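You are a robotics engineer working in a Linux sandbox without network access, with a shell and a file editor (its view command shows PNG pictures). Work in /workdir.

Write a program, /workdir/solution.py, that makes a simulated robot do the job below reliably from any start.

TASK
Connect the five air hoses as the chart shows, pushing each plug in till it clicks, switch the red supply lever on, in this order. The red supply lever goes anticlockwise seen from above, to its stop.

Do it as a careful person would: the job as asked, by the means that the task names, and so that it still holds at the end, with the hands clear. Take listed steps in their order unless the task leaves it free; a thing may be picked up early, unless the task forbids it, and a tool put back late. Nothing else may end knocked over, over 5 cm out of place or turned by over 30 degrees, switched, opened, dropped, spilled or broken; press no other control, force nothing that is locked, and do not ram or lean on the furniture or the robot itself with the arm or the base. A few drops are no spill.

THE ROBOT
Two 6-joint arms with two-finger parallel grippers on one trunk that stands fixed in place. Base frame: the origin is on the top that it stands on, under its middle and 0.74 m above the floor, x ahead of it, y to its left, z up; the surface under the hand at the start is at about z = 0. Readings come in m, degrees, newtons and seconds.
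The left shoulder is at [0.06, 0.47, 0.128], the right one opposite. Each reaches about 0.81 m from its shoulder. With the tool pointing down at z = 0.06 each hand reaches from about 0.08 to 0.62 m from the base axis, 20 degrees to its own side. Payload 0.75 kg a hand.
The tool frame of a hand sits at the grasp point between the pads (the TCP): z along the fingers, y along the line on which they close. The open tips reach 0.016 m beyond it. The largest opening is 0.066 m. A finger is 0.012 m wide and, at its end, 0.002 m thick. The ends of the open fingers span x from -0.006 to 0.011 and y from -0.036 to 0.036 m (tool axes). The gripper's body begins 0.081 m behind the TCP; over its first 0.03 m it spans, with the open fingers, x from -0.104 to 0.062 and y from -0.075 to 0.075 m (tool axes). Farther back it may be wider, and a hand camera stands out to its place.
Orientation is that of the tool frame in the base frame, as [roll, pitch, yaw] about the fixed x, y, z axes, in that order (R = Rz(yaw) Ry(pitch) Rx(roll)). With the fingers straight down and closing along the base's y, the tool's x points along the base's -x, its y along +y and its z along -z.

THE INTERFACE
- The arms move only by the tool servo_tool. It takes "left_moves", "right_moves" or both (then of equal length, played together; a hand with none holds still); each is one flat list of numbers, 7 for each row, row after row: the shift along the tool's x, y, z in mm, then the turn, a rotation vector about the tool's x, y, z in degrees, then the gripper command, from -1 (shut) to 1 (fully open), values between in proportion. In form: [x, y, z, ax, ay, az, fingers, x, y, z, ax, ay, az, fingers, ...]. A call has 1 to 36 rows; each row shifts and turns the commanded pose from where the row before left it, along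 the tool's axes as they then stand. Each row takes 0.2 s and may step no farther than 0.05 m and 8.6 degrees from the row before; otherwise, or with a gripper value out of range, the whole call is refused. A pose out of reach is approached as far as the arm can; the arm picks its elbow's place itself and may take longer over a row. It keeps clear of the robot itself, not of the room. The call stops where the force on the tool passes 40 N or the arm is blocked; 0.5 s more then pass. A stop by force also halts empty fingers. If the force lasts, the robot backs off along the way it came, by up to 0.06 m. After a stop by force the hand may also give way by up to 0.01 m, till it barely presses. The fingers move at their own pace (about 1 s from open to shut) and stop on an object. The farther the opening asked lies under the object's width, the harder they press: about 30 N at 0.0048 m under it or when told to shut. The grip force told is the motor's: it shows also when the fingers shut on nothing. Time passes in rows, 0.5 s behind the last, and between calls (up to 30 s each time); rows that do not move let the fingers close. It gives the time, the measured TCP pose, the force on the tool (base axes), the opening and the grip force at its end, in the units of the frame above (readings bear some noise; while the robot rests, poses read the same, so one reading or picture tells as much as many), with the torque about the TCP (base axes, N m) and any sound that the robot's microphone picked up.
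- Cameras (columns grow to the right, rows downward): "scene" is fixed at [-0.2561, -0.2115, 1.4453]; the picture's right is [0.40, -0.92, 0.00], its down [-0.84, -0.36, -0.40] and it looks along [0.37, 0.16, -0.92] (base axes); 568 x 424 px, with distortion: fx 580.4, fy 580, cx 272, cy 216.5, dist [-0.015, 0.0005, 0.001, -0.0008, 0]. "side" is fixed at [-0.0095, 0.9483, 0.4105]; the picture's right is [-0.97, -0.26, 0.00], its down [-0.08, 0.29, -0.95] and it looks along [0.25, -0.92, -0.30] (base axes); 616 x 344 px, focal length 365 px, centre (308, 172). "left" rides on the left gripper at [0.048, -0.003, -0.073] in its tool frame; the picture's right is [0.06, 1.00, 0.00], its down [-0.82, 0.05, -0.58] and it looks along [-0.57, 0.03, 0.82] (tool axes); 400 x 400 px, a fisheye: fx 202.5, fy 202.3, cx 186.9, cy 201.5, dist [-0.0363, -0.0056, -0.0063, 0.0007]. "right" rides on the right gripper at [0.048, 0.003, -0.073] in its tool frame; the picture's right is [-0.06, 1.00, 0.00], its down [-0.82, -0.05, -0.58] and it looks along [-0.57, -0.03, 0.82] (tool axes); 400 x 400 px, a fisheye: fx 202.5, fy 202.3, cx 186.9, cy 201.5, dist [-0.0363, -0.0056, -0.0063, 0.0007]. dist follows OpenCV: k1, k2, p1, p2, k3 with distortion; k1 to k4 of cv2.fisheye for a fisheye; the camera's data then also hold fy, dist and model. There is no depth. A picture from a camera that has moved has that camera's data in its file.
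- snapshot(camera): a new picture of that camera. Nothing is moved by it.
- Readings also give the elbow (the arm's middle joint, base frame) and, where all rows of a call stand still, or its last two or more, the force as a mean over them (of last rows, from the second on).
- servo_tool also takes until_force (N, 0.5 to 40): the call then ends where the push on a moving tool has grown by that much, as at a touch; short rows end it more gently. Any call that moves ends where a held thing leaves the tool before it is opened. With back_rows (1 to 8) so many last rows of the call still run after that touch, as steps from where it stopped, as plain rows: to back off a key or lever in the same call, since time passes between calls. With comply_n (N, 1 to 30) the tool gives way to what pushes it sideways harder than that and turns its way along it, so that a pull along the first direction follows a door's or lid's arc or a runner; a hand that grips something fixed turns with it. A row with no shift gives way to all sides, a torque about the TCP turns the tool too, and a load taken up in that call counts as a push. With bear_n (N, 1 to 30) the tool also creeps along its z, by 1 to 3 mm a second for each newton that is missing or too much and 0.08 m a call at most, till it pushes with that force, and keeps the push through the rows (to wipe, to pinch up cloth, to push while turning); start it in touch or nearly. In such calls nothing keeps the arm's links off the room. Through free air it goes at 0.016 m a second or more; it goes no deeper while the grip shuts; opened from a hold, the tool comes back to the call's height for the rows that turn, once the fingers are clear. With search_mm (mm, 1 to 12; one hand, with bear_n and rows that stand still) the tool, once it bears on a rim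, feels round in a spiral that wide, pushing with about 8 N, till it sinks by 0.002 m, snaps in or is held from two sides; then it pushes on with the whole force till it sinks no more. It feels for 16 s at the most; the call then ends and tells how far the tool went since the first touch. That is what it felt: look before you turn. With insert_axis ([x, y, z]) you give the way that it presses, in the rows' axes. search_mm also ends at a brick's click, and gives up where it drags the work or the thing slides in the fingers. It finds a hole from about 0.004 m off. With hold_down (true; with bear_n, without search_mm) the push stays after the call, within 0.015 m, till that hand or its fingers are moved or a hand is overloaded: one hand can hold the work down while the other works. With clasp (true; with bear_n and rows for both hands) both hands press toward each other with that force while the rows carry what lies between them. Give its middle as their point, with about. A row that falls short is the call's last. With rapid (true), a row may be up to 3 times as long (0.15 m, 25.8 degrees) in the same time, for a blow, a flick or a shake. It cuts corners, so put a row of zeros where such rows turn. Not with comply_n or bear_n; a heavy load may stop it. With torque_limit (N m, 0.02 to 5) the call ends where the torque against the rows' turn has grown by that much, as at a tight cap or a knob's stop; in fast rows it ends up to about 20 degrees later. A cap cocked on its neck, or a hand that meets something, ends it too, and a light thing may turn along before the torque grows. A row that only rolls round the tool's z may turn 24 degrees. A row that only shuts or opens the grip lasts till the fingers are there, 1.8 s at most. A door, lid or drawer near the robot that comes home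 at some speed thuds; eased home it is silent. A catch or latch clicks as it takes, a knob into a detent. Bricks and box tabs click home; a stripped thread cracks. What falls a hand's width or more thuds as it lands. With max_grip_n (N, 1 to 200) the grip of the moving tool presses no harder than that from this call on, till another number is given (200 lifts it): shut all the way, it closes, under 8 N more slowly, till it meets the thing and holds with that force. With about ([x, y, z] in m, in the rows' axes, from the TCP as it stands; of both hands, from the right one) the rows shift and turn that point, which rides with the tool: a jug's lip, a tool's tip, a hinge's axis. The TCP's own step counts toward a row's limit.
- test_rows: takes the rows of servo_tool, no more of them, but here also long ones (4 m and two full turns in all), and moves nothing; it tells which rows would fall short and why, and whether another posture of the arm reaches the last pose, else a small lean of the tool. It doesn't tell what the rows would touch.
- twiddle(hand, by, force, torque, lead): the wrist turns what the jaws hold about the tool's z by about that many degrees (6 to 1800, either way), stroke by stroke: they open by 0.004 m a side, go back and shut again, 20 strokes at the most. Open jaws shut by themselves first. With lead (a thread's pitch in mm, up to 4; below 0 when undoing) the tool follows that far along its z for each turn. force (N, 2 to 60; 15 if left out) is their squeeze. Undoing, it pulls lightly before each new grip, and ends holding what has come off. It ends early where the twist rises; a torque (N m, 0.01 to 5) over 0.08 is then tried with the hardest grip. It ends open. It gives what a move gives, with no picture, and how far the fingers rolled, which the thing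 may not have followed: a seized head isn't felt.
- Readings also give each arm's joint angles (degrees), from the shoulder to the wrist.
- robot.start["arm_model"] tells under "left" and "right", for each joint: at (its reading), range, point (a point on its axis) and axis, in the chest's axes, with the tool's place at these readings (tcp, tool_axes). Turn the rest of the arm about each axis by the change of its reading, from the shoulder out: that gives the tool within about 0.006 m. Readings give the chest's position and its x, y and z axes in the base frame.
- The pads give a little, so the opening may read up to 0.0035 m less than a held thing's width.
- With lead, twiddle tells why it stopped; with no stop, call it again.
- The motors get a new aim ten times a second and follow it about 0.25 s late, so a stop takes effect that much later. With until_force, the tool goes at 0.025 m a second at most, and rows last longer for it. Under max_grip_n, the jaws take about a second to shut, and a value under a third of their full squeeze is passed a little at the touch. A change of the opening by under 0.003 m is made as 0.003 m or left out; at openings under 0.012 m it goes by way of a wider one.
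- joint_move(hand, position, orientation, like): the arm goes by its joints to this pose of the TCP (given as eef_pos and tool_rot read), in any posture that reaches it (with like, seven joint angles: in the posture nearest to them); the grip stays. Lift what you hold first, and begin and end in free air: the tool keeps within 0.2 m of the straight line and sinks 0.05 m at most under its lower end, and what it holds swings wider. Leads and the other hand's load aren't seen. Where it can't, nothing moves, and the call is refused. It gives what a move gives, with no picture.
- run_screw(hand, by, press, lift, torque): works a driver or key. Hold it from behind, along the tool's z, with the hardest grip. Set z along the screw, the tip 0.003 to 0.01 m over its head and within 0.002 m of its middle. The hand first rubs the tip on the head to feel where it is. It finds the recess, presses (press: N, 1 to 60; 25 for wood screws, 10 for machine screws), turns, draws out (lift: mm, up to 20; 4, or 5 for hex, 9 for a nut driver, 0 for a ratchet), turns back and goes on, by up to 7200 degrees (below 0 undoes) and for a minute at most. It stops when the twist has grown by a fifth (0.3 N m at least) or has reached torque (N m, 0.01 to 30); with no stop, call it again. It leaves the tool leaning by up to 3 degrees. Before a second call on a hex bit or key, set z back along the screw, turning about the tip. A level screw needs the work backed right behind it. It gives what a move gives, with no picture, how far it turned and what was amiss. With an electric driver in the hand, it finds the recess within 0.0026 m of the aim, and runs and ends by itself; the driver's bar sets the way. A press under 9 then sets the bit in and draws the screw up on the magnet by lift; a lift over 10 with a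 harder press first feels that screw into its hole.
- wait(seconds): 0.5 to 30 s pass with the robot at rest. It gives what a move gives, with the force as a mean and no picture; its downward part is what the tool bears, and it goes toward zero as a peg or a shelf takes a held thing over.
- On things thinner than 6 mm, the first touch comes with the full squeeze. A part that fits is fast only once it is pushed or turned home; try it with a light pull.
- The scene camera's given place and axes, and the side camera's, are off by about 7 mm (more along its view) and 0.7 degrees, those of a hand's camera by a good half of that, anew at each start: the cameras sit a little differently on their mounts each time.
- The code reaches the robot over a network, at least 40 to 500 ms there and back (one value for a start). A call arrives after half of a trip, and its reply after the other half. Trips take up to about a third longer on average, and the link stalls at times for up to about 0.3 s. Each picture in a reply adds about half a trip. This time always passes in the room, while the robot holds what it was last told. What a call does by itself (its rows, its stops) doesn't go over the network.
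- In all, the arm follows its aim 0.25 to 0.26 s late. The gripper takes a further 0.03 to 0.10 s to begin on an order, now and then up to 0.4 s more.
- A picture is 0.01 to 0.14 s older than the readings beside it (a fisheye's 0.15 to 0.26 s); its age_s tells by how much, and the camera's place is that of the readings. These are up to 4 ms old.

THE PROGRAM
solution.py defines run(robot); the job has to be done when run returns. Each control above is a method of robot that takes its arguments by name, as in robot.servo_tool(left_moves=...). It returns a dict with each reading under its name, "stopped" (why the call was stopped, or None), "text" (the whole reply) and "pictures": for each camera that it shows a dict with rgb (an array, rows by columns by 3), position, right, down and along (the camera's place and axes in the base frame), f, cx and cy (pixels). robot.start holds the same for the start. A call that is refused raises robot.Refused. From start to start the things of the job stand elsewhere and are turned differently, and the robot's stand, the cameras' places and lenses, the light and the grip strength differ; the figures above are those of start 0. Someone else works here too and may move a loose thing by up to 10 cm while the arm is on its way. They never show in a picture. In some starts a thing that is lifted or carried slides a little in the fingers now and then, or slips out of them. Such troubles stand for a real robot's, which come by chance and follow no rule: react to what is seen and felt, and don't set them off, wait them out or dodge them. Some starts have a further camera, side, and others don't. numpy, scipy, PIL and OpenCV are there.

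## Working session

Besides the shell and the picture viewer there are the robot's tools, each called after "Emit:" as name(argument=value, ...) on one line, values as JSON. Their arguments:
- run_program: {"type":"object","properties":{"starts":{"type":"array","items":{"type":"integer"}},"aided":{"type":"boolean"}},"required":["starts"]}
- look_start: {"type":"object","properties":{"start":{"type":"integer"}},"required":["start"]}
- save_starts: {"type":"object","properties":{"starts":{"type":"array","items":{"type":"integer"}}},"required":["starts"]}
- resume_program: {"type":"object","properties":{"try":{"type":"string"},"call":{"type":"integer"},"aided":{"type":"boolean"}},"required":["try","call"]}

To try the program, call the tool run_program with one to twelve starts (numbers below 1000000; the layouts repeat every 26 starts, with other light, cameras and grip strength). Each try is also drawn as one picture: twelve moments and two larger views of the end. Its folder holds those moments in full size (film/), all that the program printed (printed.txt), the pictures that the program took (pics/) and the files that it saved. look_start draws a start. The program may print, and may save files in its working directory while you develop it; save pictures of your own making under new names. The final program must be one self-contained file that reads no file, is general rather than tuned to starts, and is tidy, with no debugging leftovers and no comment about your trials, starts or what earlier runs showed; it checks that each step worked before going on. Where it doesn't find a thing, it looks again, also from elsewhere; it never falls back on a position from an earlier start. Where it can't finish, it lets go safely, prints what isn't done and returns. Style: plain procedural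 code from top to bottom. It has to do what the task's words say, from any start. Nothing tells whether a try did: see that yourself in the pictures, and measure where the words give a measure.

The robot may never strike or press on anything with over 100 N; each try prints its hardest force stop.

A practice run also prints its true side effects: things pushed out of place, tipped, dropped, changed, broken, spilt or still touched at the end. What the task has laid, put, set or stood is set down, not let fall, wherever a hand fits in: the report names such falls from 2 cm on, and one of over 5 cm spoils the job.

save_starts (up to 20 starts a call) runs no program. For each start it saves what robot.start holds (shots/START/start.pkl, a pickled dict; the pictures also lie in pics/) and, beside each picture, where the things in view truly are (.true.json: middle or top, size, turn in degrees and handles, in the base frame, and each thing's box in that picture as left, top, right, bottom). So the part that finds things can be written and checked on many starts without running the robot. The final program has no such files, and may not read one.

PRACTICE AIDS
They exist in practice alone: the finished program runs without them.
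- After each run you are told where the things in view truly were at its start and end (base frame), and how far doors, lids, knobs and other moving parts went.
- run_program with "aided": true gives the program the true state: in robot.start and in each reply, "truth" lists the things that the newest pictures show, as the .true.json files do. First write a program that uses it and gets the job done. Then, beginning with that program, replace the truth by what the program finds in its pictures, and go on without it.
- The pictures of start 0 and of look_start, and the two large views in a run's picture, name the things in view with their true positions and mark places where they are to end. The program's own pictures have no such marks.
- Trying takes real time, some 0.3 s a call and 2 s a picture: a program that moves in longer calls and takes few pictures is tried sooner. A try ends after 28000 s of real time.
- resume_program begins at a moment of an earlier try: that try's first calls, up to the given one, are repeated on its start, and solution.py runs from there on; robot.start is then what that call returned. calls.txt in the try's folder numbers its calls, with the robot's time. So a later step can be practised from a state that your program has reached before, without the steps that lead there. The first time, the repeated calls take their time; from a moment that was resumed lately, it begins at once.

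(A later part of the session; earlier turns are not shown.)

```bash
cd /workdir; sed -n 340,360p src/10_head.py; sed -n 1,150p src/20_vision.py
```

```text
def set_fingers(job, arm, opening):
    arm.opening = opening
    play(job, arm, [arm.command])


def regain_command(job, arm):
    """Rows are relative, and a stop leaves their origin unknown: in free air, set it anew."""
    place, axes = arm.command
    try:
        take_readings(job, job.robot.joint_move(
            hand=arm.hand, position=place.tolist(), like=list(job.reply[arm.hand + '_joint angles']),
            orientation=Rotation.from_matrix(axes).as_euler('xyz', degrees=True).tolist()))
        arm.adrift = bool(job.reply['stopped'])
    except job.robot.Refused as refusal:
        print('The', arm.hand, 'arm could not be set anew:', refusal)


# ---------------------------------------------------------------- seeing

def balanced(rgb):
    """The picture divided by the colour of the grey bench, which fills most of it."""
    pixels = rgb[::3, ::3].reshape(-1, 3).astype(np.float32)
    top = pixels.max(1)
    grey = pixels[(top - pixels.min(1) < 0.22 * top) & (top > 0.55 * np.percentile(top, 88))]
    return rgb.astype(np.float32) / np.median(grey if len(grey) else pixels + 1, 0)


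def colour_maps(image, reach):
    """For each hose colour, how much of every pixel has it. Black is told from what lies within reach px."""
    hue, saturation, value = cv2.split(cv2.cvtColor(cv2.GaussianBlur(image, (0, 0), 0.5), cv2.COLOR_RGB2HSV))
    strength = saturation * value / (value + 0.1)
    maps = {name: np.clip((strength / full - 0.15) / 0.7, 0, 1) * (np.abs(wrapped(hue - tint)) < 24)
            * np.clip((value - 0.25) / 0.15, 0, 1) for name, (tint, full) in TINTS.items()}
    size = 2 * int(reach) + 1
    around = cv2.morphologyEx(cv2.GaussianBlur(np.minimum(value, 1.1), (0, 0), 1.5), cv2.MORPH_CLOSE,
                              cv2.getStructuringElement(cv2.MORPH_ELLIPSE, (size, size)))
    maps['black'] = (np.clip((0.68 - value / np.sqrt(np.maximum(around, 0.05))) / 0.26, 0, 1) * (around > 0.45)
                     * np.clip((0.4 - strength) / 0.12, 0, 1))
    return maps


def peaks(score, least, apart):
    """Places of the local maxima of a map, the highest first."""
    found, score = [], score.copy()
    while len(found) < 12:
        _, top, _, (column, row) = cv2.minMaxLoc(score)
        if top < least:
            break
        found.append((row, column))
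        cv2.circle(score, (column, row), int(apart), -1.0, -1)
    return found


def plane_grid(origin, first, second, first_span, second_span, step):
    a, b = np.meshgrid(np.arange(*first_span, step), np.arange(*second_span, step), indexing='ij')
    return origin + a[..., None] * np.asarray(first) + b[..., None] * np.asarray(second)


def bench_grid(height, step):
    return plane_grid([*BENCH_CORNER, height], [1, 0, 0], [0, 1, 0], (0, 0.8), (0, 1.4), step)


def find_main_valve(cam):
    """A rough rail pose (x, y, heading) from the big blue block, or None."""
    low, high = np.array(MAIN_VALVE)
    grid = bench_grid(high[2] - 0.012, 0.002)
    blue = (sample(cam, colour_maps(cam['image'], 3)['blue'], grid) > 0.5).astype(np.uint8)
    blue = cv2.morphologyEx(cv2.morphologyEx(blue, cv2.MORPH_OPEN, np.ones((5, 5))), cv2.MORPH_CLOSE, np.ones((9, 9)))
    count, labels, stats, _ = cv2.connectedComponentsWithStats(blue)
    if count < 2:
        return None
    points = grid[labels == 1 + stats[1:, 4].argmax()][:, :2]
    middle, sides, angle = cv2.minAreaRect(points.astype(np.float32))
    yaw = (angle + (90 if sides[0] > sides[1] else 0) + 90) % 180 - 90
    if not 0.85 < max(sides) / (high[1] - low[1]) < 1.35 or not 0.04 < min(sides) < 0.13:
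        return None
    return np.r_[middle - (attitude(yaw) @ (low + high) / 2)[:2], yaw]


def read_chart(cam, rail):
    """Which two ports each colour joins on the chart, or None where the picture does not tell.

    The chart draws the ports as a row of dots, spaced like those on the rail, with a wire hanging from each.
    """
    step, axes = 0.00125, attitude(rail[2], 0, CHART_SLOPE)
    grid = plane_grid(from_rail(rail, [CHART_FOOT_X, 0, 0]), -axes[:, 0], -axes[:, 1], (-0.38, -0.04), (-0.2, 0.6), step)
    sheet = sample(cam, cam['image'], grid)
    paper = cv2.blur(cv2.morphologyEx(cv2.blur(sheet, (3, 3)), cv2.MORPH_CLOSE, np.ones((15, 15))), (15, 15))
    inks = colour_maps(sheet / (paper + 0.01), 7)
    upright = np.tile(np.float32([-1.5] + [0] * 5 + [1] * 3 + [0] * 5 + [-1.5]), (11, 1)) / 33
    wires = np.array([cv2.dilate(cv2.filter2D(inks[colour], -1, upright), np.ones((3, 3))) for colour in COLOURS])
    wires[-1] = np.minimum(wires[-1], 0.4) - wires[:-1].max(0)
    any_wire, fits = np.sqrt(np.clip(wires.max(0), 0, 1)), []
    for scale, slant in product(np.arange(0.5, 0.72, 0.008), np.arange(-0.12, 0.121, 0.02)):
        dots = np.round(np.outer(PORT_Y[0] - np.array(PORT_Y), [slant, 1]) * scale / step).astype(int) + [40, 0]
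        score = sum(any_wire[row:row + len(grid) - 80, column:column + 310] for row, column in dots)
        fits.append((score.max(), dots + np.unravel_index(score.argmax(), score.shape)))
    rows, columns = max(fits, key=lambda fit: fit[0])[1].T
    seen = wires[:, rows, columns]
    wiring = {colour: tuple(np.flatnonzero(seen.argmax(0) == i).tolist()) for i, colour in enumerate(COLOURS)}
    read_chart.note = (seen.max(0).min(), np.sort(seen, 0)[-2].max(), rows[0], columns[0], columns[-1] - columns[0], rows[-1] - rows[0])  #dev
    return wiring if seen.max(0).min() > 0.08 and all(len(ports) == 2 for ports in wiring.values()) else None


def find_bores(cam, rail, around, sideways, upright):
    """Dark bores in blue collars on the ports' plane near a point: (place, pixel, score), best first."""
    step, edge = 0.0004, 16
    spans = [(-half - edge * step, half + (edge + 0.5) * step) for half in (upright, sideways)]
    grid = plane_grid(around, [0, 0, 1], heading(rail[2] + 90), *spans, step)
    face = sample(cam, cam['image'], grid)
    radius = (np.hypot(*np.mgrid[-edge:edge + 1, -edge:edge + 1]) * step).astype(np.float32)
    pattern, within = np.clip((radius - 0.0023) / 0.0014, 0, 1), (radius < 0.006).astype(np.float32)
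    blueness = face[..., 2] - face[..., 0]
    score = sum(np.nan_to_num(cv2.matchTemplate(layer, pattern, cv2.TM_CCOEFF_NORMED, mask=within), 0, 0, 0, 0)
                for layer in (blueness, face[..., 2])) / 2
    collar = cv2.matchTemplate(blueness, pattern * within / (pattern * within).sum(), cv2.TM_CCORR)
    score = (score * (collar > 0.15)).astype(np.float32)
    found = []
    for row, column in peaks(score, 0.58, 0.012 / step):
        window = np.s_[max(row - 3, 0):row + 4, max(column - 3, 0):column + 4]
        weight = np.maximum(score[window] - 0.85 * score[row, column], 0)[..., None]
        place = (grid[edge:-edge, edge:-edge][window] * weight).sum((0, 1)) / weight.sum()
        found.append((place, project(cam, place), score[row, column]))
    return found


def learn_fingers(arm, cams):
    """The open fingers are what stays dark in all pictures; their corners locate the camera."""
    light = np.percentile([cv2.GaussianBlur(cam['image'].max(2), (0, 0), 0.6) for cam in cams], 85, axis=0)
    light = light.astype(np.float32)
    arm.fingers = cv2.dilate((light < 0.6).astype(np.uint8), np.ones((5, 5))) > 0
    on_tool = placed_camera(arm, cams[0], np.zeros(3), np.eye(3), np.zeros(12))
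    arm.corner_pixels = []
    for side, (u, v) in zip((-1, 1), project(on_tool, FINGER_CORNERS).astype(int)):
        patch = cv2.resize(light[v - 28:v + 28, u - 28:u + 28], None, fx=4, fy=4)
        dark = patch < (np.percentile(patch, 4) + np.percentile(patch, 70)) / 2
        labels = cv2.connectedComponents(cv2.morphologyEx(dark.astype(np.uint8), cv2.MORPH_OPEN, np.ones((3, 3))))[1]
        rows, columns = np.nonzero(labels == 1 + np.bincount(labels[-1], minlength=2)[1:].argmax())
        corner = (rows + 0.8 * side * columns).argmin()
        arm.corner_pixels.append((np.array([columns[corner], rows[corner]]) + 0.5) / 4 - 0.5 + [u - 28, v - 28])


def free_view(job, cam):
    """Which pixels can show the open bench: not the fingers, the rail, seated plugs or the robot."""
    hidden = job.arms[cam['hand']].fingers.astype(np.uint8)
    hidden[:4] = hidden[:, :4] = hidden[:, -4:] = 1
    solids = [from_rail(job.rail, corners(((low[0], y, low[2]), (high[0], min(y + 0.05, high[1]), high[2]))))
              for low, high in RAIL_BOXES for y in np.arange(low[1], high[1], 0.05)]
    solids += [port_place(job.rail, port) + corners(((-0.032, -0.012, -0.01), (0, 0.012, 0.01))) @ attitude(job.rail[2]).T
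               for port in job.seated]
    for (x, y), radius, top in robot_posts(job):
        solids.append(np.vstack([ring(z, radius)[:, [1, 2, 0]] for z in (0, top)]) + [x, y, 0])
    for solid in solids:
        if (unit(solid - cam['position']) @ cam['along']).min() > 0.1:
            cv2.fillConvexPoly(hidden, np.round(outline(cam, solid)).astype(np.int32), 1)
    return (hidden == 0).astype(np.float32)


def robot_posts(job):
    """The robot's own feet as upright cylinders: (middle, radius, top)."""
    posts = [((0.0, 0.0), 0.040, 0.035), ((0.0, 0.0), 0.028, 0.09), ((-0.015, 0.0), 0.02, 0.3)]
    for arm in job.arms.values():
        posts += [(arm.shoulder[:2], 0.100, 0.012), (arm.shoulder[:2], 0.065, 0.16),
                  (arm.shoulder[:2] - [0.08, 0], 0.065, 0.09)]
    return posts
```

```bash
cd /workdir; cat src/30_calib.py src/40_plan.py
```

```text
# ---------------------------------------------------------------- calibration

ERROR_SPREAD = np.r_[np.radians([0.8, 0.7, 0.7, 2.0, 2.0, 2.5]), 0.004, 0.004, 0.006, np.radians([0.5] * 3)]


def calibrate(job):
    """Adjust both arms' errors, the rail's pose and the places of lying plugs to all sightings."""
    arms = [job.arms[hand] for hand in HANDS]
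    guess = np.r_[arms[0].errors, arms[1].errors, job.rail, np.ravel([place[:2] for place in job.marks])]
    expected = np.r_[np.zeros(24), guess[24:]]
    spread = np.r_[ERROR_SPREAD, ERROR_SPREAD, 0.03, 0.03, 4.0, np.full(len(guess) - 27, 0.03)]
    ports = [[PORT_X, y, PORT_Z] for y in PORT_Y]
    known = {}

    def misfit(numbers):
        marks = numbers[27:].reshape(-1, 2)
        places = np.vstack([from_rail(numbers[24:27], ports), np.c_[marks, np.full(len(marks), LYING_Z)]])
        parts = []
        for arm, errors in zip(arms, numbers[:24].reshape(2, 12)):
            views = [view for view in job.views if view.cam['hand'] == arm.hand]
            key = (arm.hand, errors.tobytes())
            if key not in known:
                known[key] = [true_camera(arm, view.cam, errors) for view in views]
            for view, cam in zip(views, known[key]):
                parts.append((project(cam, places[view.marks]) - view.pixels) / view.blur)
            if arm.corner_pixels and views:
                on_tool = placed_camera(arm, views[0].cam, np.zeros(3), np.eye(3), errors)
                parts.append((project(on_tool, FINGER_CORNERS) - arm.corner_pixels) / 0.5)
        pixels = np.concatenate([part.ravel() for part in parts])
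        return np.r_[pixels / (1 + (pixels / 2.5) ** 2) ** 0.3, (numbers - expected) / spread]

    numbers = least_squares(misfit, guess, x_scale=spread, max_nfev=25, ftol=1e-4).x
    arms[0].errors, arms[1].errors, job.rail = numbers[:12], numbers[12:24], numbers[24:27]
    job.marks = [np.r_[xy, LYING_Z] for xy in numbers[27:].reshape(-1, 2)]


def add_view(job, cam, marks, pixels, blur):
    """Note where landmarks were seen: the ports come first in their numbering, then job.marks."""
    if len(marks):
        job.views.append(Record(cam=cam, marks=list(marks), pixels=np.array(pixels), blur=blur))


def sight_ports(job, cam):
    """Note the bores that a picture shows between the fingers."""
    ports, pixels = [], []
    for port in range(len(PORT_Y)):
        place = port_place(job.rail, port)
        if port not in job.seated and abs(unit(place - cam['position']) @ cam['right']) < 0.5:
            for _, pixel, score in find_bores(cam, job.rail, place, 0.016, 0.016)[:1]:
                if score > 0.68:
                    ports.append(port)
                    pixels.append(pixel)
    add_view(job, cam, ports, pixels, 0.5)
    return len(ports)


def sight_valve_end(job, cam, ports):
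    """Tell two neighbouring ports by this: only one of them sits on the blue block."""
    middle = (port_place(job.rail, ports[0]) + port_place(job.rail, ports[1])) / 2
    bores = [bore for bore in find_bores(cam, job.rail, middle, 0.1, 0.035) if bore[2] > 0.68]
    bores.sort(key=lambda bore: -to_rail(job.rail, bore[0])[1])
    blue = colour_maps(cam['image'], 3)['blue']
    beside = np.array([[[0.01, y, z] for y in (-0.014, 0.014) for z in (-0.008, 0.0)]]) @ attitude(job.rail[2]).T
    on_blue = [sample(cam, blue, bore[0] + beside).mean() > 0.4 for bore in bores]
    wanted = [MAIN_VALVE[0][1] < PORT_Y[port] < MAIN_VALVE[1][1] for port in ports]
    for i in range(len(bores) - 1):
        gap = np.linalg.norm(bores[i][0] - bores[i + 1][0]) / (PORT_Y[ports[0]] - PORT_Y[ports[1]])
        if on_blue[i:i + 2] == wanted and 0.7 < gap < 1.4:
            add_view(job, cam, ports, [bores[i][1], bores[i + 1][1]], 0.5)
            return True
    return False


def look_from(job, arm, place, yaw=0.0, pitch=0.0):
    """Go there over the top of everything with open fingers and take a picture."""
    arm.opening, angles = FULL_OPENING, (yaw, 0, pitch)
    legs = [(place, angles, 0.045)]
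    if min(arm.place[2], place[2]) < 0.13 and np.linalg.norm((arm.place - place)[:2]) > 0.16:
        legs = [([*arm.place[:2], max(arm.place[2], 0.15)], arm.angles, 0.045),
                ([*place[:2], max(place[2], 0.15)], angles, 0.045)] + legs
    move(job, arm, *legs, rest=2)
    return snapshot(job, arm)


def lookout(arm):
    """Where a hand waits out of the other's way and sees its half of the bench."""
    return np.array([0.27, 0.28 * arm.side, 0.28])


def get_bearings(job):
    """Find the rail roughly and read the chart, from as many places as it takes."""
    for arm in job.arms.values():
        move(job, arm, ([0.27, 0.31 * arm.side, 0.33], (0, 0, 0), 0.045))
    cams = [dict(job.robot.snapshot(camera='scene')['pictures']['scene'])]
    cams[0]['image'] = balanced(cams[0]['rgb'])
    views = [((0.3, 0.08, 0.28), 25), ((0.33, 0.05, 0.33), 50), ((0.34, 0.0, 0.27), 60), ((0.27, 0.08, 0.25), 35),
             ((0.36, 0.08, 0.36), 45), ((0.33, 0.0, 0.3), 55), ((0.3, 0.05, 0.2), 65)]
    while True:
        if job.rail is None:
            job.rail = find_main_valve(cams[-1])
        if job.rail is not None:
            job.wiring = next(filter(None, (read_chart(cam, job.rail) for cam in cams)), None)
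        if job.wiring or not views:
            break
        arm, (place, pitch) = job.arms['left'], views.pop(0)
        cams.append(look_from(job, arm, within_reach(arm, np.array(place), (0, 0, pitch)), 0, pitch))
    if not job.wiring:
        raise Unfinished('the valve rail was not found' if job.rail is None else 'the chart could not be read')
    print('The chart says:', ', '.join('%s %s to %s' % (colour, PORT_NAMES[first], PORT_NAMES[second])
                                       for colour, (first, second) in job.wiring.items()))


def survey(job):
    """Calibrate each hand along its part of the rail, then on the plugs seen from several sides."""
    pictures = []
    for arm, ends, others in ((job.arms['left'], (3, 4), (0, 2, 5)), (job.arms['right'], (7, 8), (9, 6))):
        def before(y, back, height):
            place = from_rail(job.rail, [PORT_X - back, y, height])
            return within_reach(arm, place, (0, 0, 0))

        middle, cams = (PORT_Y[ends[0]] + PORT_Y[ends[1]]) / 2, []
        for aside, back in ((0, 0.09), (0.03, 0.11), (-0.03, 0.11), (0, 0.07), (0.06, 0.09), (-0.06, 0.09)):
            cams.append(look_from(job, arm, before(middle + aside, back, 0.085), job.rail[2]))
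            if sight_valve_end(job, cams[-1], ends):
                break
        else:
            raise Unfinished('the ports were not found')
        calibrate(job)
        stops = [(PORT_Y[port], 0.06, 0.07, 0) for port in others[::-1]]
        stops += [(PORT_Y[others[0]] - 0.05 * arm.side, 0.14, 0.13, -25), (middle, 0.14, 0.13, 25)]
        for y, back, height, yaw in stops:
            cams.append(look_from(job, arm, before(y, back, height), job.rail[2] + yaw * arm.side))
            if sight_ports(job, cams[-1]):
                calibrate(job)
        for x, y, yaw in ((0.2, 0.06, 100), (0.2, 0.1, -10), (0.26, 0.27, -100)):
            cams.append(look_from(job, arm, np.array([x, y * arm.side, 0.2]), yaw * arm.side))
        cams.append(look_from(job, arm, lookout(arm), 0, LOOKOUT_PITCH))
        learn_fingers(arm, cams)
        calibrate(job)
        pictures += cams
    colours = []
    for cam in pictures:
        cam = true_camera(job.arms[cam['hand']], cam)
        plugs = [plug for plug in find_plugs(job, cam) if plug.plain]
        marks = []
        for plug in plugs:
            near = [i for i, place in enumerate(job.marks)
                    if colours[i] == plug.colour and np.linalg.norm(place - plug.place) < 0.03]
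            if not near:
                colours.append(plug.colour)
                job.marks.append(plug.place)
            marks.append(len(PORT_Y) + (near[0] if near else len(colours) - 1))
        add_view(job, cam, marks, [plug.pixel for plug in plugs], 0.7)
    calibrate(job)


# ---------------------------------------------------------------- planning a grasp

HAND_BODY = np.array([[x, y, z] for x in (-0.104, -0.05, 0.0, 0.062) for y in (-0.075, -0.03, 0.03, 0.075)
                      for z in (-0.081, -0.14)] + [[x, y, -0.064] for x in (0.03, 0.07) for y in (-0.022, 0.022)])


def seated_box(port):
    """Round a seated plug and the stiff first stretch of its hose."""
    low = np.array([PORT_X + COLLAR_END - BODY_HALF - 0.012, PORT_Y[port] - BODY_RADIUS, PORT_Z - BODY_RADIUS])
    return low, np.array([PORT_X, PORT_Y[port] + BODY_RADIUS, PORT_Z + BODY_RADIUS])


def room_for_hand(job, place, angles, opening):
    """How near the hand comes to the rail, the plugs seated in it, the wall and the robot's feet."""
    points = np.vstack([finger_points(opening, -1), finger_points(opening, 1), HAND_BODY])
    points = place + points @ tool_axes(angles).T
    boxes = np.array(list(RAIL_BOXES) + [seated_box(port) for port in job.seated])
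    local = to_rail(job.rail, points)[:, None]
    beyond = np.maximum(boxes[:, 0] - local, local - boxes[:, 1])
    rail = (np.linalg.norm(np.maximum(beyond, 0), axis=2) + np.minimum(beyond.max(2), 0)).min()
    feet = min(np.maximum(np.linalg.norm(points[:, :2] - middle, axis=1) - radius, points[:, 2] - top).min()
               for middle, radius, top in robot_posts(job))
    return min(rail, feet - 0.008, points[:, 1].min() - WALL_Y)


def grip_place(place, angles):
    """Where the tool stands when it holds a plug lying there, the lower fingertip just off the bench."""
    axes = tool_axes(angles)
    height = TIP_GAP - (FINGER_ENDS @ axes[2]).min()
    along = (LYING_Z - height - axes[2, 0] * GRIP_X) / axes[2, 2]
    return np.r_[place[:2], LYING_Z] - axes @ [GRIP_X, 0, along]


def seating_lean(job, arm, port, pitch, spare=0.02):
    """The least lean with which this arm reaches the port holding a plug at this pitch, or None."""
    place = port_place(job.rail, port) - 0.013 * heading(job.rail[2]) + 0.009 * UP
    for lean in (0, 5, 10, 15):
        angles = (job.rail[2], -lean * arm.side, pitch)
        if reach_left(arm, place, angles) > spare:
            return angles[1]
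    return None


def clutter_cost(plug, opening, skew):
    """How much of other things the fingers would land on or sweep in."""
    local = NEAR_PLUG @ attitude(skew)
    x, y = np.abs(local[..., 0]), np.abs(local[..., 1])
    swept = (x < 0.011) & (y < opening / 2 + 0.004)
    brushed = (x < 0.014) & (y < opening / 2 + 0.009) & (plug.clutter > 2)
    return plug.clutter[swept | brushed].sum() / 40


def hose_end(job, colour, port):
    """1 for the port of a hose's left end, -1 for that of its right one."""
    return 1 if port == min(job.wiring[colour]) else -1


def bent_yaw(job, yaw, end):
    """A plug's heading, counted so that turning it to the rail's bends the hose into a plain U."""
    return job.rail[2] + 110 * end + wrapped(yaw - job.rail[2] - 110 * end)


def grasps(job, arm, plug, port=None):
    """This arm's best way to take the plug for each way round the wrist can turn, cheapest first.

    With a port, only the one that can seat the plug there.
    """
    if np.linalg.norm((plug.place - arm.shoulder)[:2]) > 0.67:
        return []
    if port is None:
        yaws, leans = wrapped(plug.yaw) + np.array([0, -180, 180, -360, 360]), (0, -12, 12, -24, 24)
        pitches = {pitch: 0 for pitch in (10, 0, -15, 20)}
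    else:
        yaws, leans = [bent_yaw(job, plug.yaw, hose_end(job, plug.colour, port))], (0, -12, 12)
        pitches = {pitch: seating_lean(job, arm, port, pitch) for pitch in (10, 0, 20)}
    ways = []
    for skew, opening in product((0, -10, 10, -20, 20), (0.038, 0.031, 0.026)):
        if opening > 0.024 + 0.0006 * abs(skew):
            fingers = (skew / 15) ** 2 + (0.038 - opening) ** 2 / 0.00015 + clutter_cost(plug, opening, skew)
            ways += [(fingers + abs(pitch - 10) / 25 + abs(later) / 15 + (lean / 12) ** 2, skew, lean, pitch, opening)
                     for lean in leans for pitch, later in pitches.items() if later is not None]
    found = []
    for yaw in yaws:
        best, reaches = Record(cost=np.inf), {}
        for cost, skew, lean, pitch, opening in sorted(ways) if abs(yaw - bearing(plug.place - arm.shoulder)) < 200 else []:
            if cost > best.cost:
                break
            angles = (yaw + skew, lean, pitch)
            if angles not in reaches:
                place = grip_place(plug.place, angles)
                reaches[angles] = place, min(reach_left(arm, place + up * UP, angles) for up in (0, 0.05))
            place, reach = reaches[angles]
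            room = room_for_hand(job, place, angles, opening) if reach > 0.004 else 0
            cost += max(0.008 - room, 0) * 200 + max(0.02 - reach, 0) * 40 + trouble(job, plug, angles)
            if room > 0.002 and cost < best.cost:
                best = Record(cost=cost, arm=arm, plug=plug, angles=np.array(angles), place=place, opening=opening,
                              skew=skew, reversed=abs(wrapped(yaw - plug.yaw)) > 90)
        found += [best] if best.cost < np.inf else []
    return sorted(found, key=lambda grasp: grasp.cost)


def trouble(job, plug, angles):
    """What speaks against a grasp because ones like it have failed."""
    return sum(1.0 + 2.5 * np.exp(-(np.linalg.norm(angles - failed.angles) / 12) ** 2) for failed in job.failures
               if np.linalg.norm(failed.plug.place - plug.place) < 0.025 and failed.plug.colour == plug.colour)


# ---------------------------------------------------------------- choosing what to do next

EXTRA_MOVE = 5.0


def free_ports(job, colour):
    return [port for port in job.wiring[colour] if port not in job.seated]


def anchor_of(job, colour):
    """Where the hose leaves its one seated plug, or None."""
    for port in job.wiring[colour]:
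        if port in job.seated:
            return port_place(job.rail, port) + (COLLAR_END - BODY_HALF) * heading(job.rail[2])
    return None


def dragged(plug, *stops):
    """A guess at where a plug gets to while the hose's other end is carried through these places."""
    place, yaw = plug.place, plug.yaw
    for stop in stops:
        offset = (place - stop) * [1, 1, 0]
        pulled = np.linalg.norm(offset) - HOSE_LENGTH - 0.02
        if pulled > 0:
            place = place - unit(offset) * pulled
            yaw += min(pulled / 0.08, 1) * wrapped(bearing(offset) - yaw)
    return Record(place=place, yaw=yaw, colour=plug.colour)


def way_to_port(job, port):
    return [from_rail(job.rail, [x, PORT_Y[port], 0]) for x in (LANE_X + 0.03, PORT_X - BODY_HALF)]


def awkwardness(job, plug, port):
    """About how many extra moves a plug that lies so needs before it can go into the port."""
    yaw, excess = bent_yaw(job, plug.yaw, hose_end(job, plug.colour, port)), np.inf
    for arm in job.servers[port]:
        offset = plug.place - arm.shoulder
        far = np.hypot(offset[0], offset[1])
        excess = min(excess, (max(far - 0.54, 0) + max(0.22 - far, 0)) / 0.07
                     + max(abs(yaw - bearing(offset)) - 150, 0) / 40)
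    excess += (max(0.11 - np.hypot(*plug.place[:2]), 0) + max(plug.place[0] - job.rail[0] - PORT_X + 0.06, 0)) / 0.05
    return min(excess, 1) + 0.15 * excess


def prospects(job, ends, ports):
    """About how many extra moves the loose ends of a hose need before they are in these ports."""
    if len(ports) == 1:
        return 1.5 * awkwardness(job, ends[0], ports[0]) if ends else 0.7
    return min(awkwardness(job, order[0], first)
               + prospects(job, [dragged(end, *way_to_port(job, first)) for end in order[1:]], [second])
               for order in permutations(ends) for first, second in permutations(ports))


def under_loop(job, colour, place):
    """Whether this hose will hang over the place once it is connected."""
    x, y, _ = to_rail(job.rail, place)
    left, right = (PORT_Y[port] for port in sorted(job.wiring[colour]))
    return x > LOOP_X and right - 0.025 < y < left + 0.025


def at_rail_foot(job, port, place, far):
    """Whether the place is so near this port that a plug seated there would be in the way of the hand."""
    x, y, _ = to_rail(job.rail, place)
    return x > PORT_X - far and abs(y - PORT_Y[port]) < far - 0.03


def spot_cost(job, plug, mates, spot):
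    """What speaks against leaving the plug on this spot."""
    place = spot.place
    if place[0] < 0.02 or to_rail(job.rail, place)[0] > PORT_X - 0.07 or np.linalg.norm(place - plug.place) < 0.02:
        return np.inf
    others = np.array([np.linalg.norm(other.place - place) for other in job.plugs if other is not plug])
    ends = [spot] + [dragged(mate, place) for mate in mates]
    return (EXTRA_MOVE * prospects(job, ends, free_ports(job, plug.colour))
            + 8 * litter_at(job, place) + 8 * np.exp(-(others / 0.04) ** 2).sum()
            + 2.5 * any(under_loop(job, colour, place) for colour in COLOURS if not free_ports(job, colour))
            + 2 * np.linalg.norm(place - plug.place))


def resting_places(job, plug, mates):
    """Where the plug could be laid down with its hose at ease, and what each is worth: cheapest first."""
    ports, anchor, spots = free_ports(job, plug.colour), anchor_of(job, plug.colour), []
    if anchor is None:
        for x, y in product((LANE_X - 0.03, LANE_X + 0.01, LANE_X + 0.05, LANE_X + 0.09), np.arange(-0.39, 0.4, 0.03)):
            place = np.array([job.rail[0] + x, y, LYING_Z])
            away = place - (mates[0].place if mates else plug.place - 0.3 * heading(plug.yaw))
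            spots += [(place, plug.yaw + wrapped(bearing(away) + bend - plug.yaw),
                       abs(bend) / 70 + 8 * max(HOSE_LENGTH - np.linalg.norm(away), 0)) for bend in (0, -35, 35)]
    else:
        end = hose_end(job, plug.colour, ports[0])
        for arc, chord, bend in product(range(-45, 166, 15), (1.0, 0.85), (0, -25, 25)):
            place = anchor + chord * (HOSE_LENGTH + 0.01) * np.sinc(arc / 360) * heading(job.rail[2] + end * (180 - arc / 2))
            spots.append((np.r_[place[:2], LYING_Z], job.rail[2] + end * (180 - arc) + bend,
                          abs(bend) / 50 + 3 * (1 - chord) + max(arc - 90, 0) / 60))
    spots = [Record(place=place, yaw=yaw, colour=plug.colour, cost=strain) for place, yaw, strain in spots]
    for spot in spots:
        spot.cost += spot_cost(job, plug, mates, spot)
    return sorted((spot for spot in spots if spot.cost < np.inf), key=lambda spot: spot.cost)


def laying_angles(job, grasp, spot):
    """The tool's angles when it lays the plug on the spot, or None where the arm cannot do that."""
    yaw, ports = grasp.plug.yaw, free_ports(job, spot.colour)
    if len(ports) == 1:
        yaw = bent_yaw(job, yaw, hose_end(job, spot.colour, ports[0]))
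    angles = grasp.angles + [spot.yaw - yaw, 0, 0]
    return angles if fits_at(job, grasp.arm, grip_place(spot.place, angles), angles) else None


def fits_at(job, arm, place, angles):
    """Whether the hand can stand there and rise from there."""
    return (min(reach_left(arm, place + up * UP, angles) for up in (0, 0.05)) > 0.004
            and room_for_hand(job, place, angles, 0.03) > 0.012)


def pinned_length(job, plug):
    """How far behind the plug a connected hose lies over its hose, within a hand's width; else zero."""
    return max([point.length for point in plug.hose[:6] for colour in point.under if not free_ports(job, colour)] + [0])


def seatings(job, plug, mates):
    """Moves that take the plug to a port."""
    ports, others = free_ports(job, plug.colour), [other for other in job.plugs if other is not plug]
    for port in ports:
        if len(ports) == 1:
            after = -1.0 + 4.0 * sum(under_loop(job, plug.colour, other.place) for other in others)
        else:
            end, left = hose_end(job, plug.colour, port), [dragged(mate, *way_to_port(job, port)) for mate in mates]
            after = (EXTRA_MOVE * prospects(job, left, [other for other in ports if other != port])
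                     + 7.0 * any(at_rail_foot(job, port, mate.place, 0.15) for mate in left)
                     + max(-20 - end * bent_yaw(job, plug.yaw, end), 0) / 15)
        after += 4.0 * sum(at_rail_foot(job, port, other.place, 0.1) for other in others)
        for arm in job.servers[port]:
            for grasp in grasps(job, arm, plug, port):
                yield Record(kind='seat', grasp=grasp, port=port, cost=after + job.misses.count((arm.hand, port)))


def shiftings(job, plug, mates):
    """Moves that lay the plug where it can be taken better."""
    spots = resting_places(job, plug, mates)
    for arm in job.arms.values():
        near = [spot for spot in spots if np.linalg.norm((spot.place - arm.shoulder)[:2]) < 0.6]
        for grasp in grasps(job, arm, plug):
            spot = next((spot for spot in near if laying_angles(job, grasp, spot) is not None), None)
            if spot:
                yield Record(kind='shift', grasp=grasp, spot=spot, cost=EXTRA_MOVE - 1.5 + spot.cost)


def tuggings(job, plug, mates):
    """Moves that draw the plug out into the open by its hose."""
    anchor, pinned = anchor_of(job, plug.colour), pinned_length(job, plug)
    for pinch in [point for point in plug.hose[1::2] if point.length > pinned + 0.025]:
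        pinch.clutter, pulls = clutter_round(pinch.cam, pinch), []
        for way, far in product(range(-100, 101, 20), (0.07, 0.11, 0.15)):
            end = pinch.place + far * heading(job.rail[2] + 180 + way)
            back, trailing = plug.place - end, pinch.length - COLLAR_END
            if np.linalg.norm(back) > trailing + 0.04 and (
                    anchor is None or np.linalg.norm(end - anchor) < HOSE_LENGTH - pinch.length - 0.05):
                spot = Record(colour=plug.colour, place=end + trailing * unit(back), yaw=bearing(back))
                pulls.append((spot_cost(job, plug, mates, spot) + abs(way) / 100, end - pinch.place))
        pulls = sorted((pull for pull in pulls if pull[0] < np.inf), key=lambda pull: pull[0])
        for grasp in [grasp for arm in job.arms.values() for grasp in grasps(job, arm, pinch)[:2]] if pulls else []:
            for cost, pull in pulls:
                if all(fits_at(job, grasp.arm, grasp.place + share * pull, grasp.angles) for share in (1, 0.6)):
                    yield Record(kind='tug', grasp=grasp, pull=pull, cost=EXTRA_MOVE + 2 + cost + 10 * pinch.length)
                    break


def moves_for(job, plug):
    """What can be done with this plug: records with a kind, a grasp and a cost, which counts what is left to do."""
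    mates = [other for other in job.plugs if other.colour == plug.colour and other is not plug]
    urgency = (EXTRA_MOVE * prospects(job, [plug] + mates, free_ports(job, plug.colour)) - 3 * plug.doubt
               + any(under_loop(job, colour, plug.place) for colour in COLOURS if colour != plug.colour))
    snagged = sum(colour == plug.colour and np.linalg.norm(place - plug.place) < 0.04 for colour, place in job.snags)
    lifting, again = 8.0 * (snagged + bool(pinned_length(job, plug))), job.shifts.count(plug.colour)
    moves = []
    for enough, kind, extra in ((1.5, seatings, lifting), (7.0, shiftings, lifting + again), (0, tuggings, again)):
        for move in kind(job, plug, mates):
            move.plug, move.mates = plug, mates
            move.cost += move.grasp.cost + extra - urgency
            moves.append(move)
        if any(move.cost < enough for move in moves):
            break
    return moves
```

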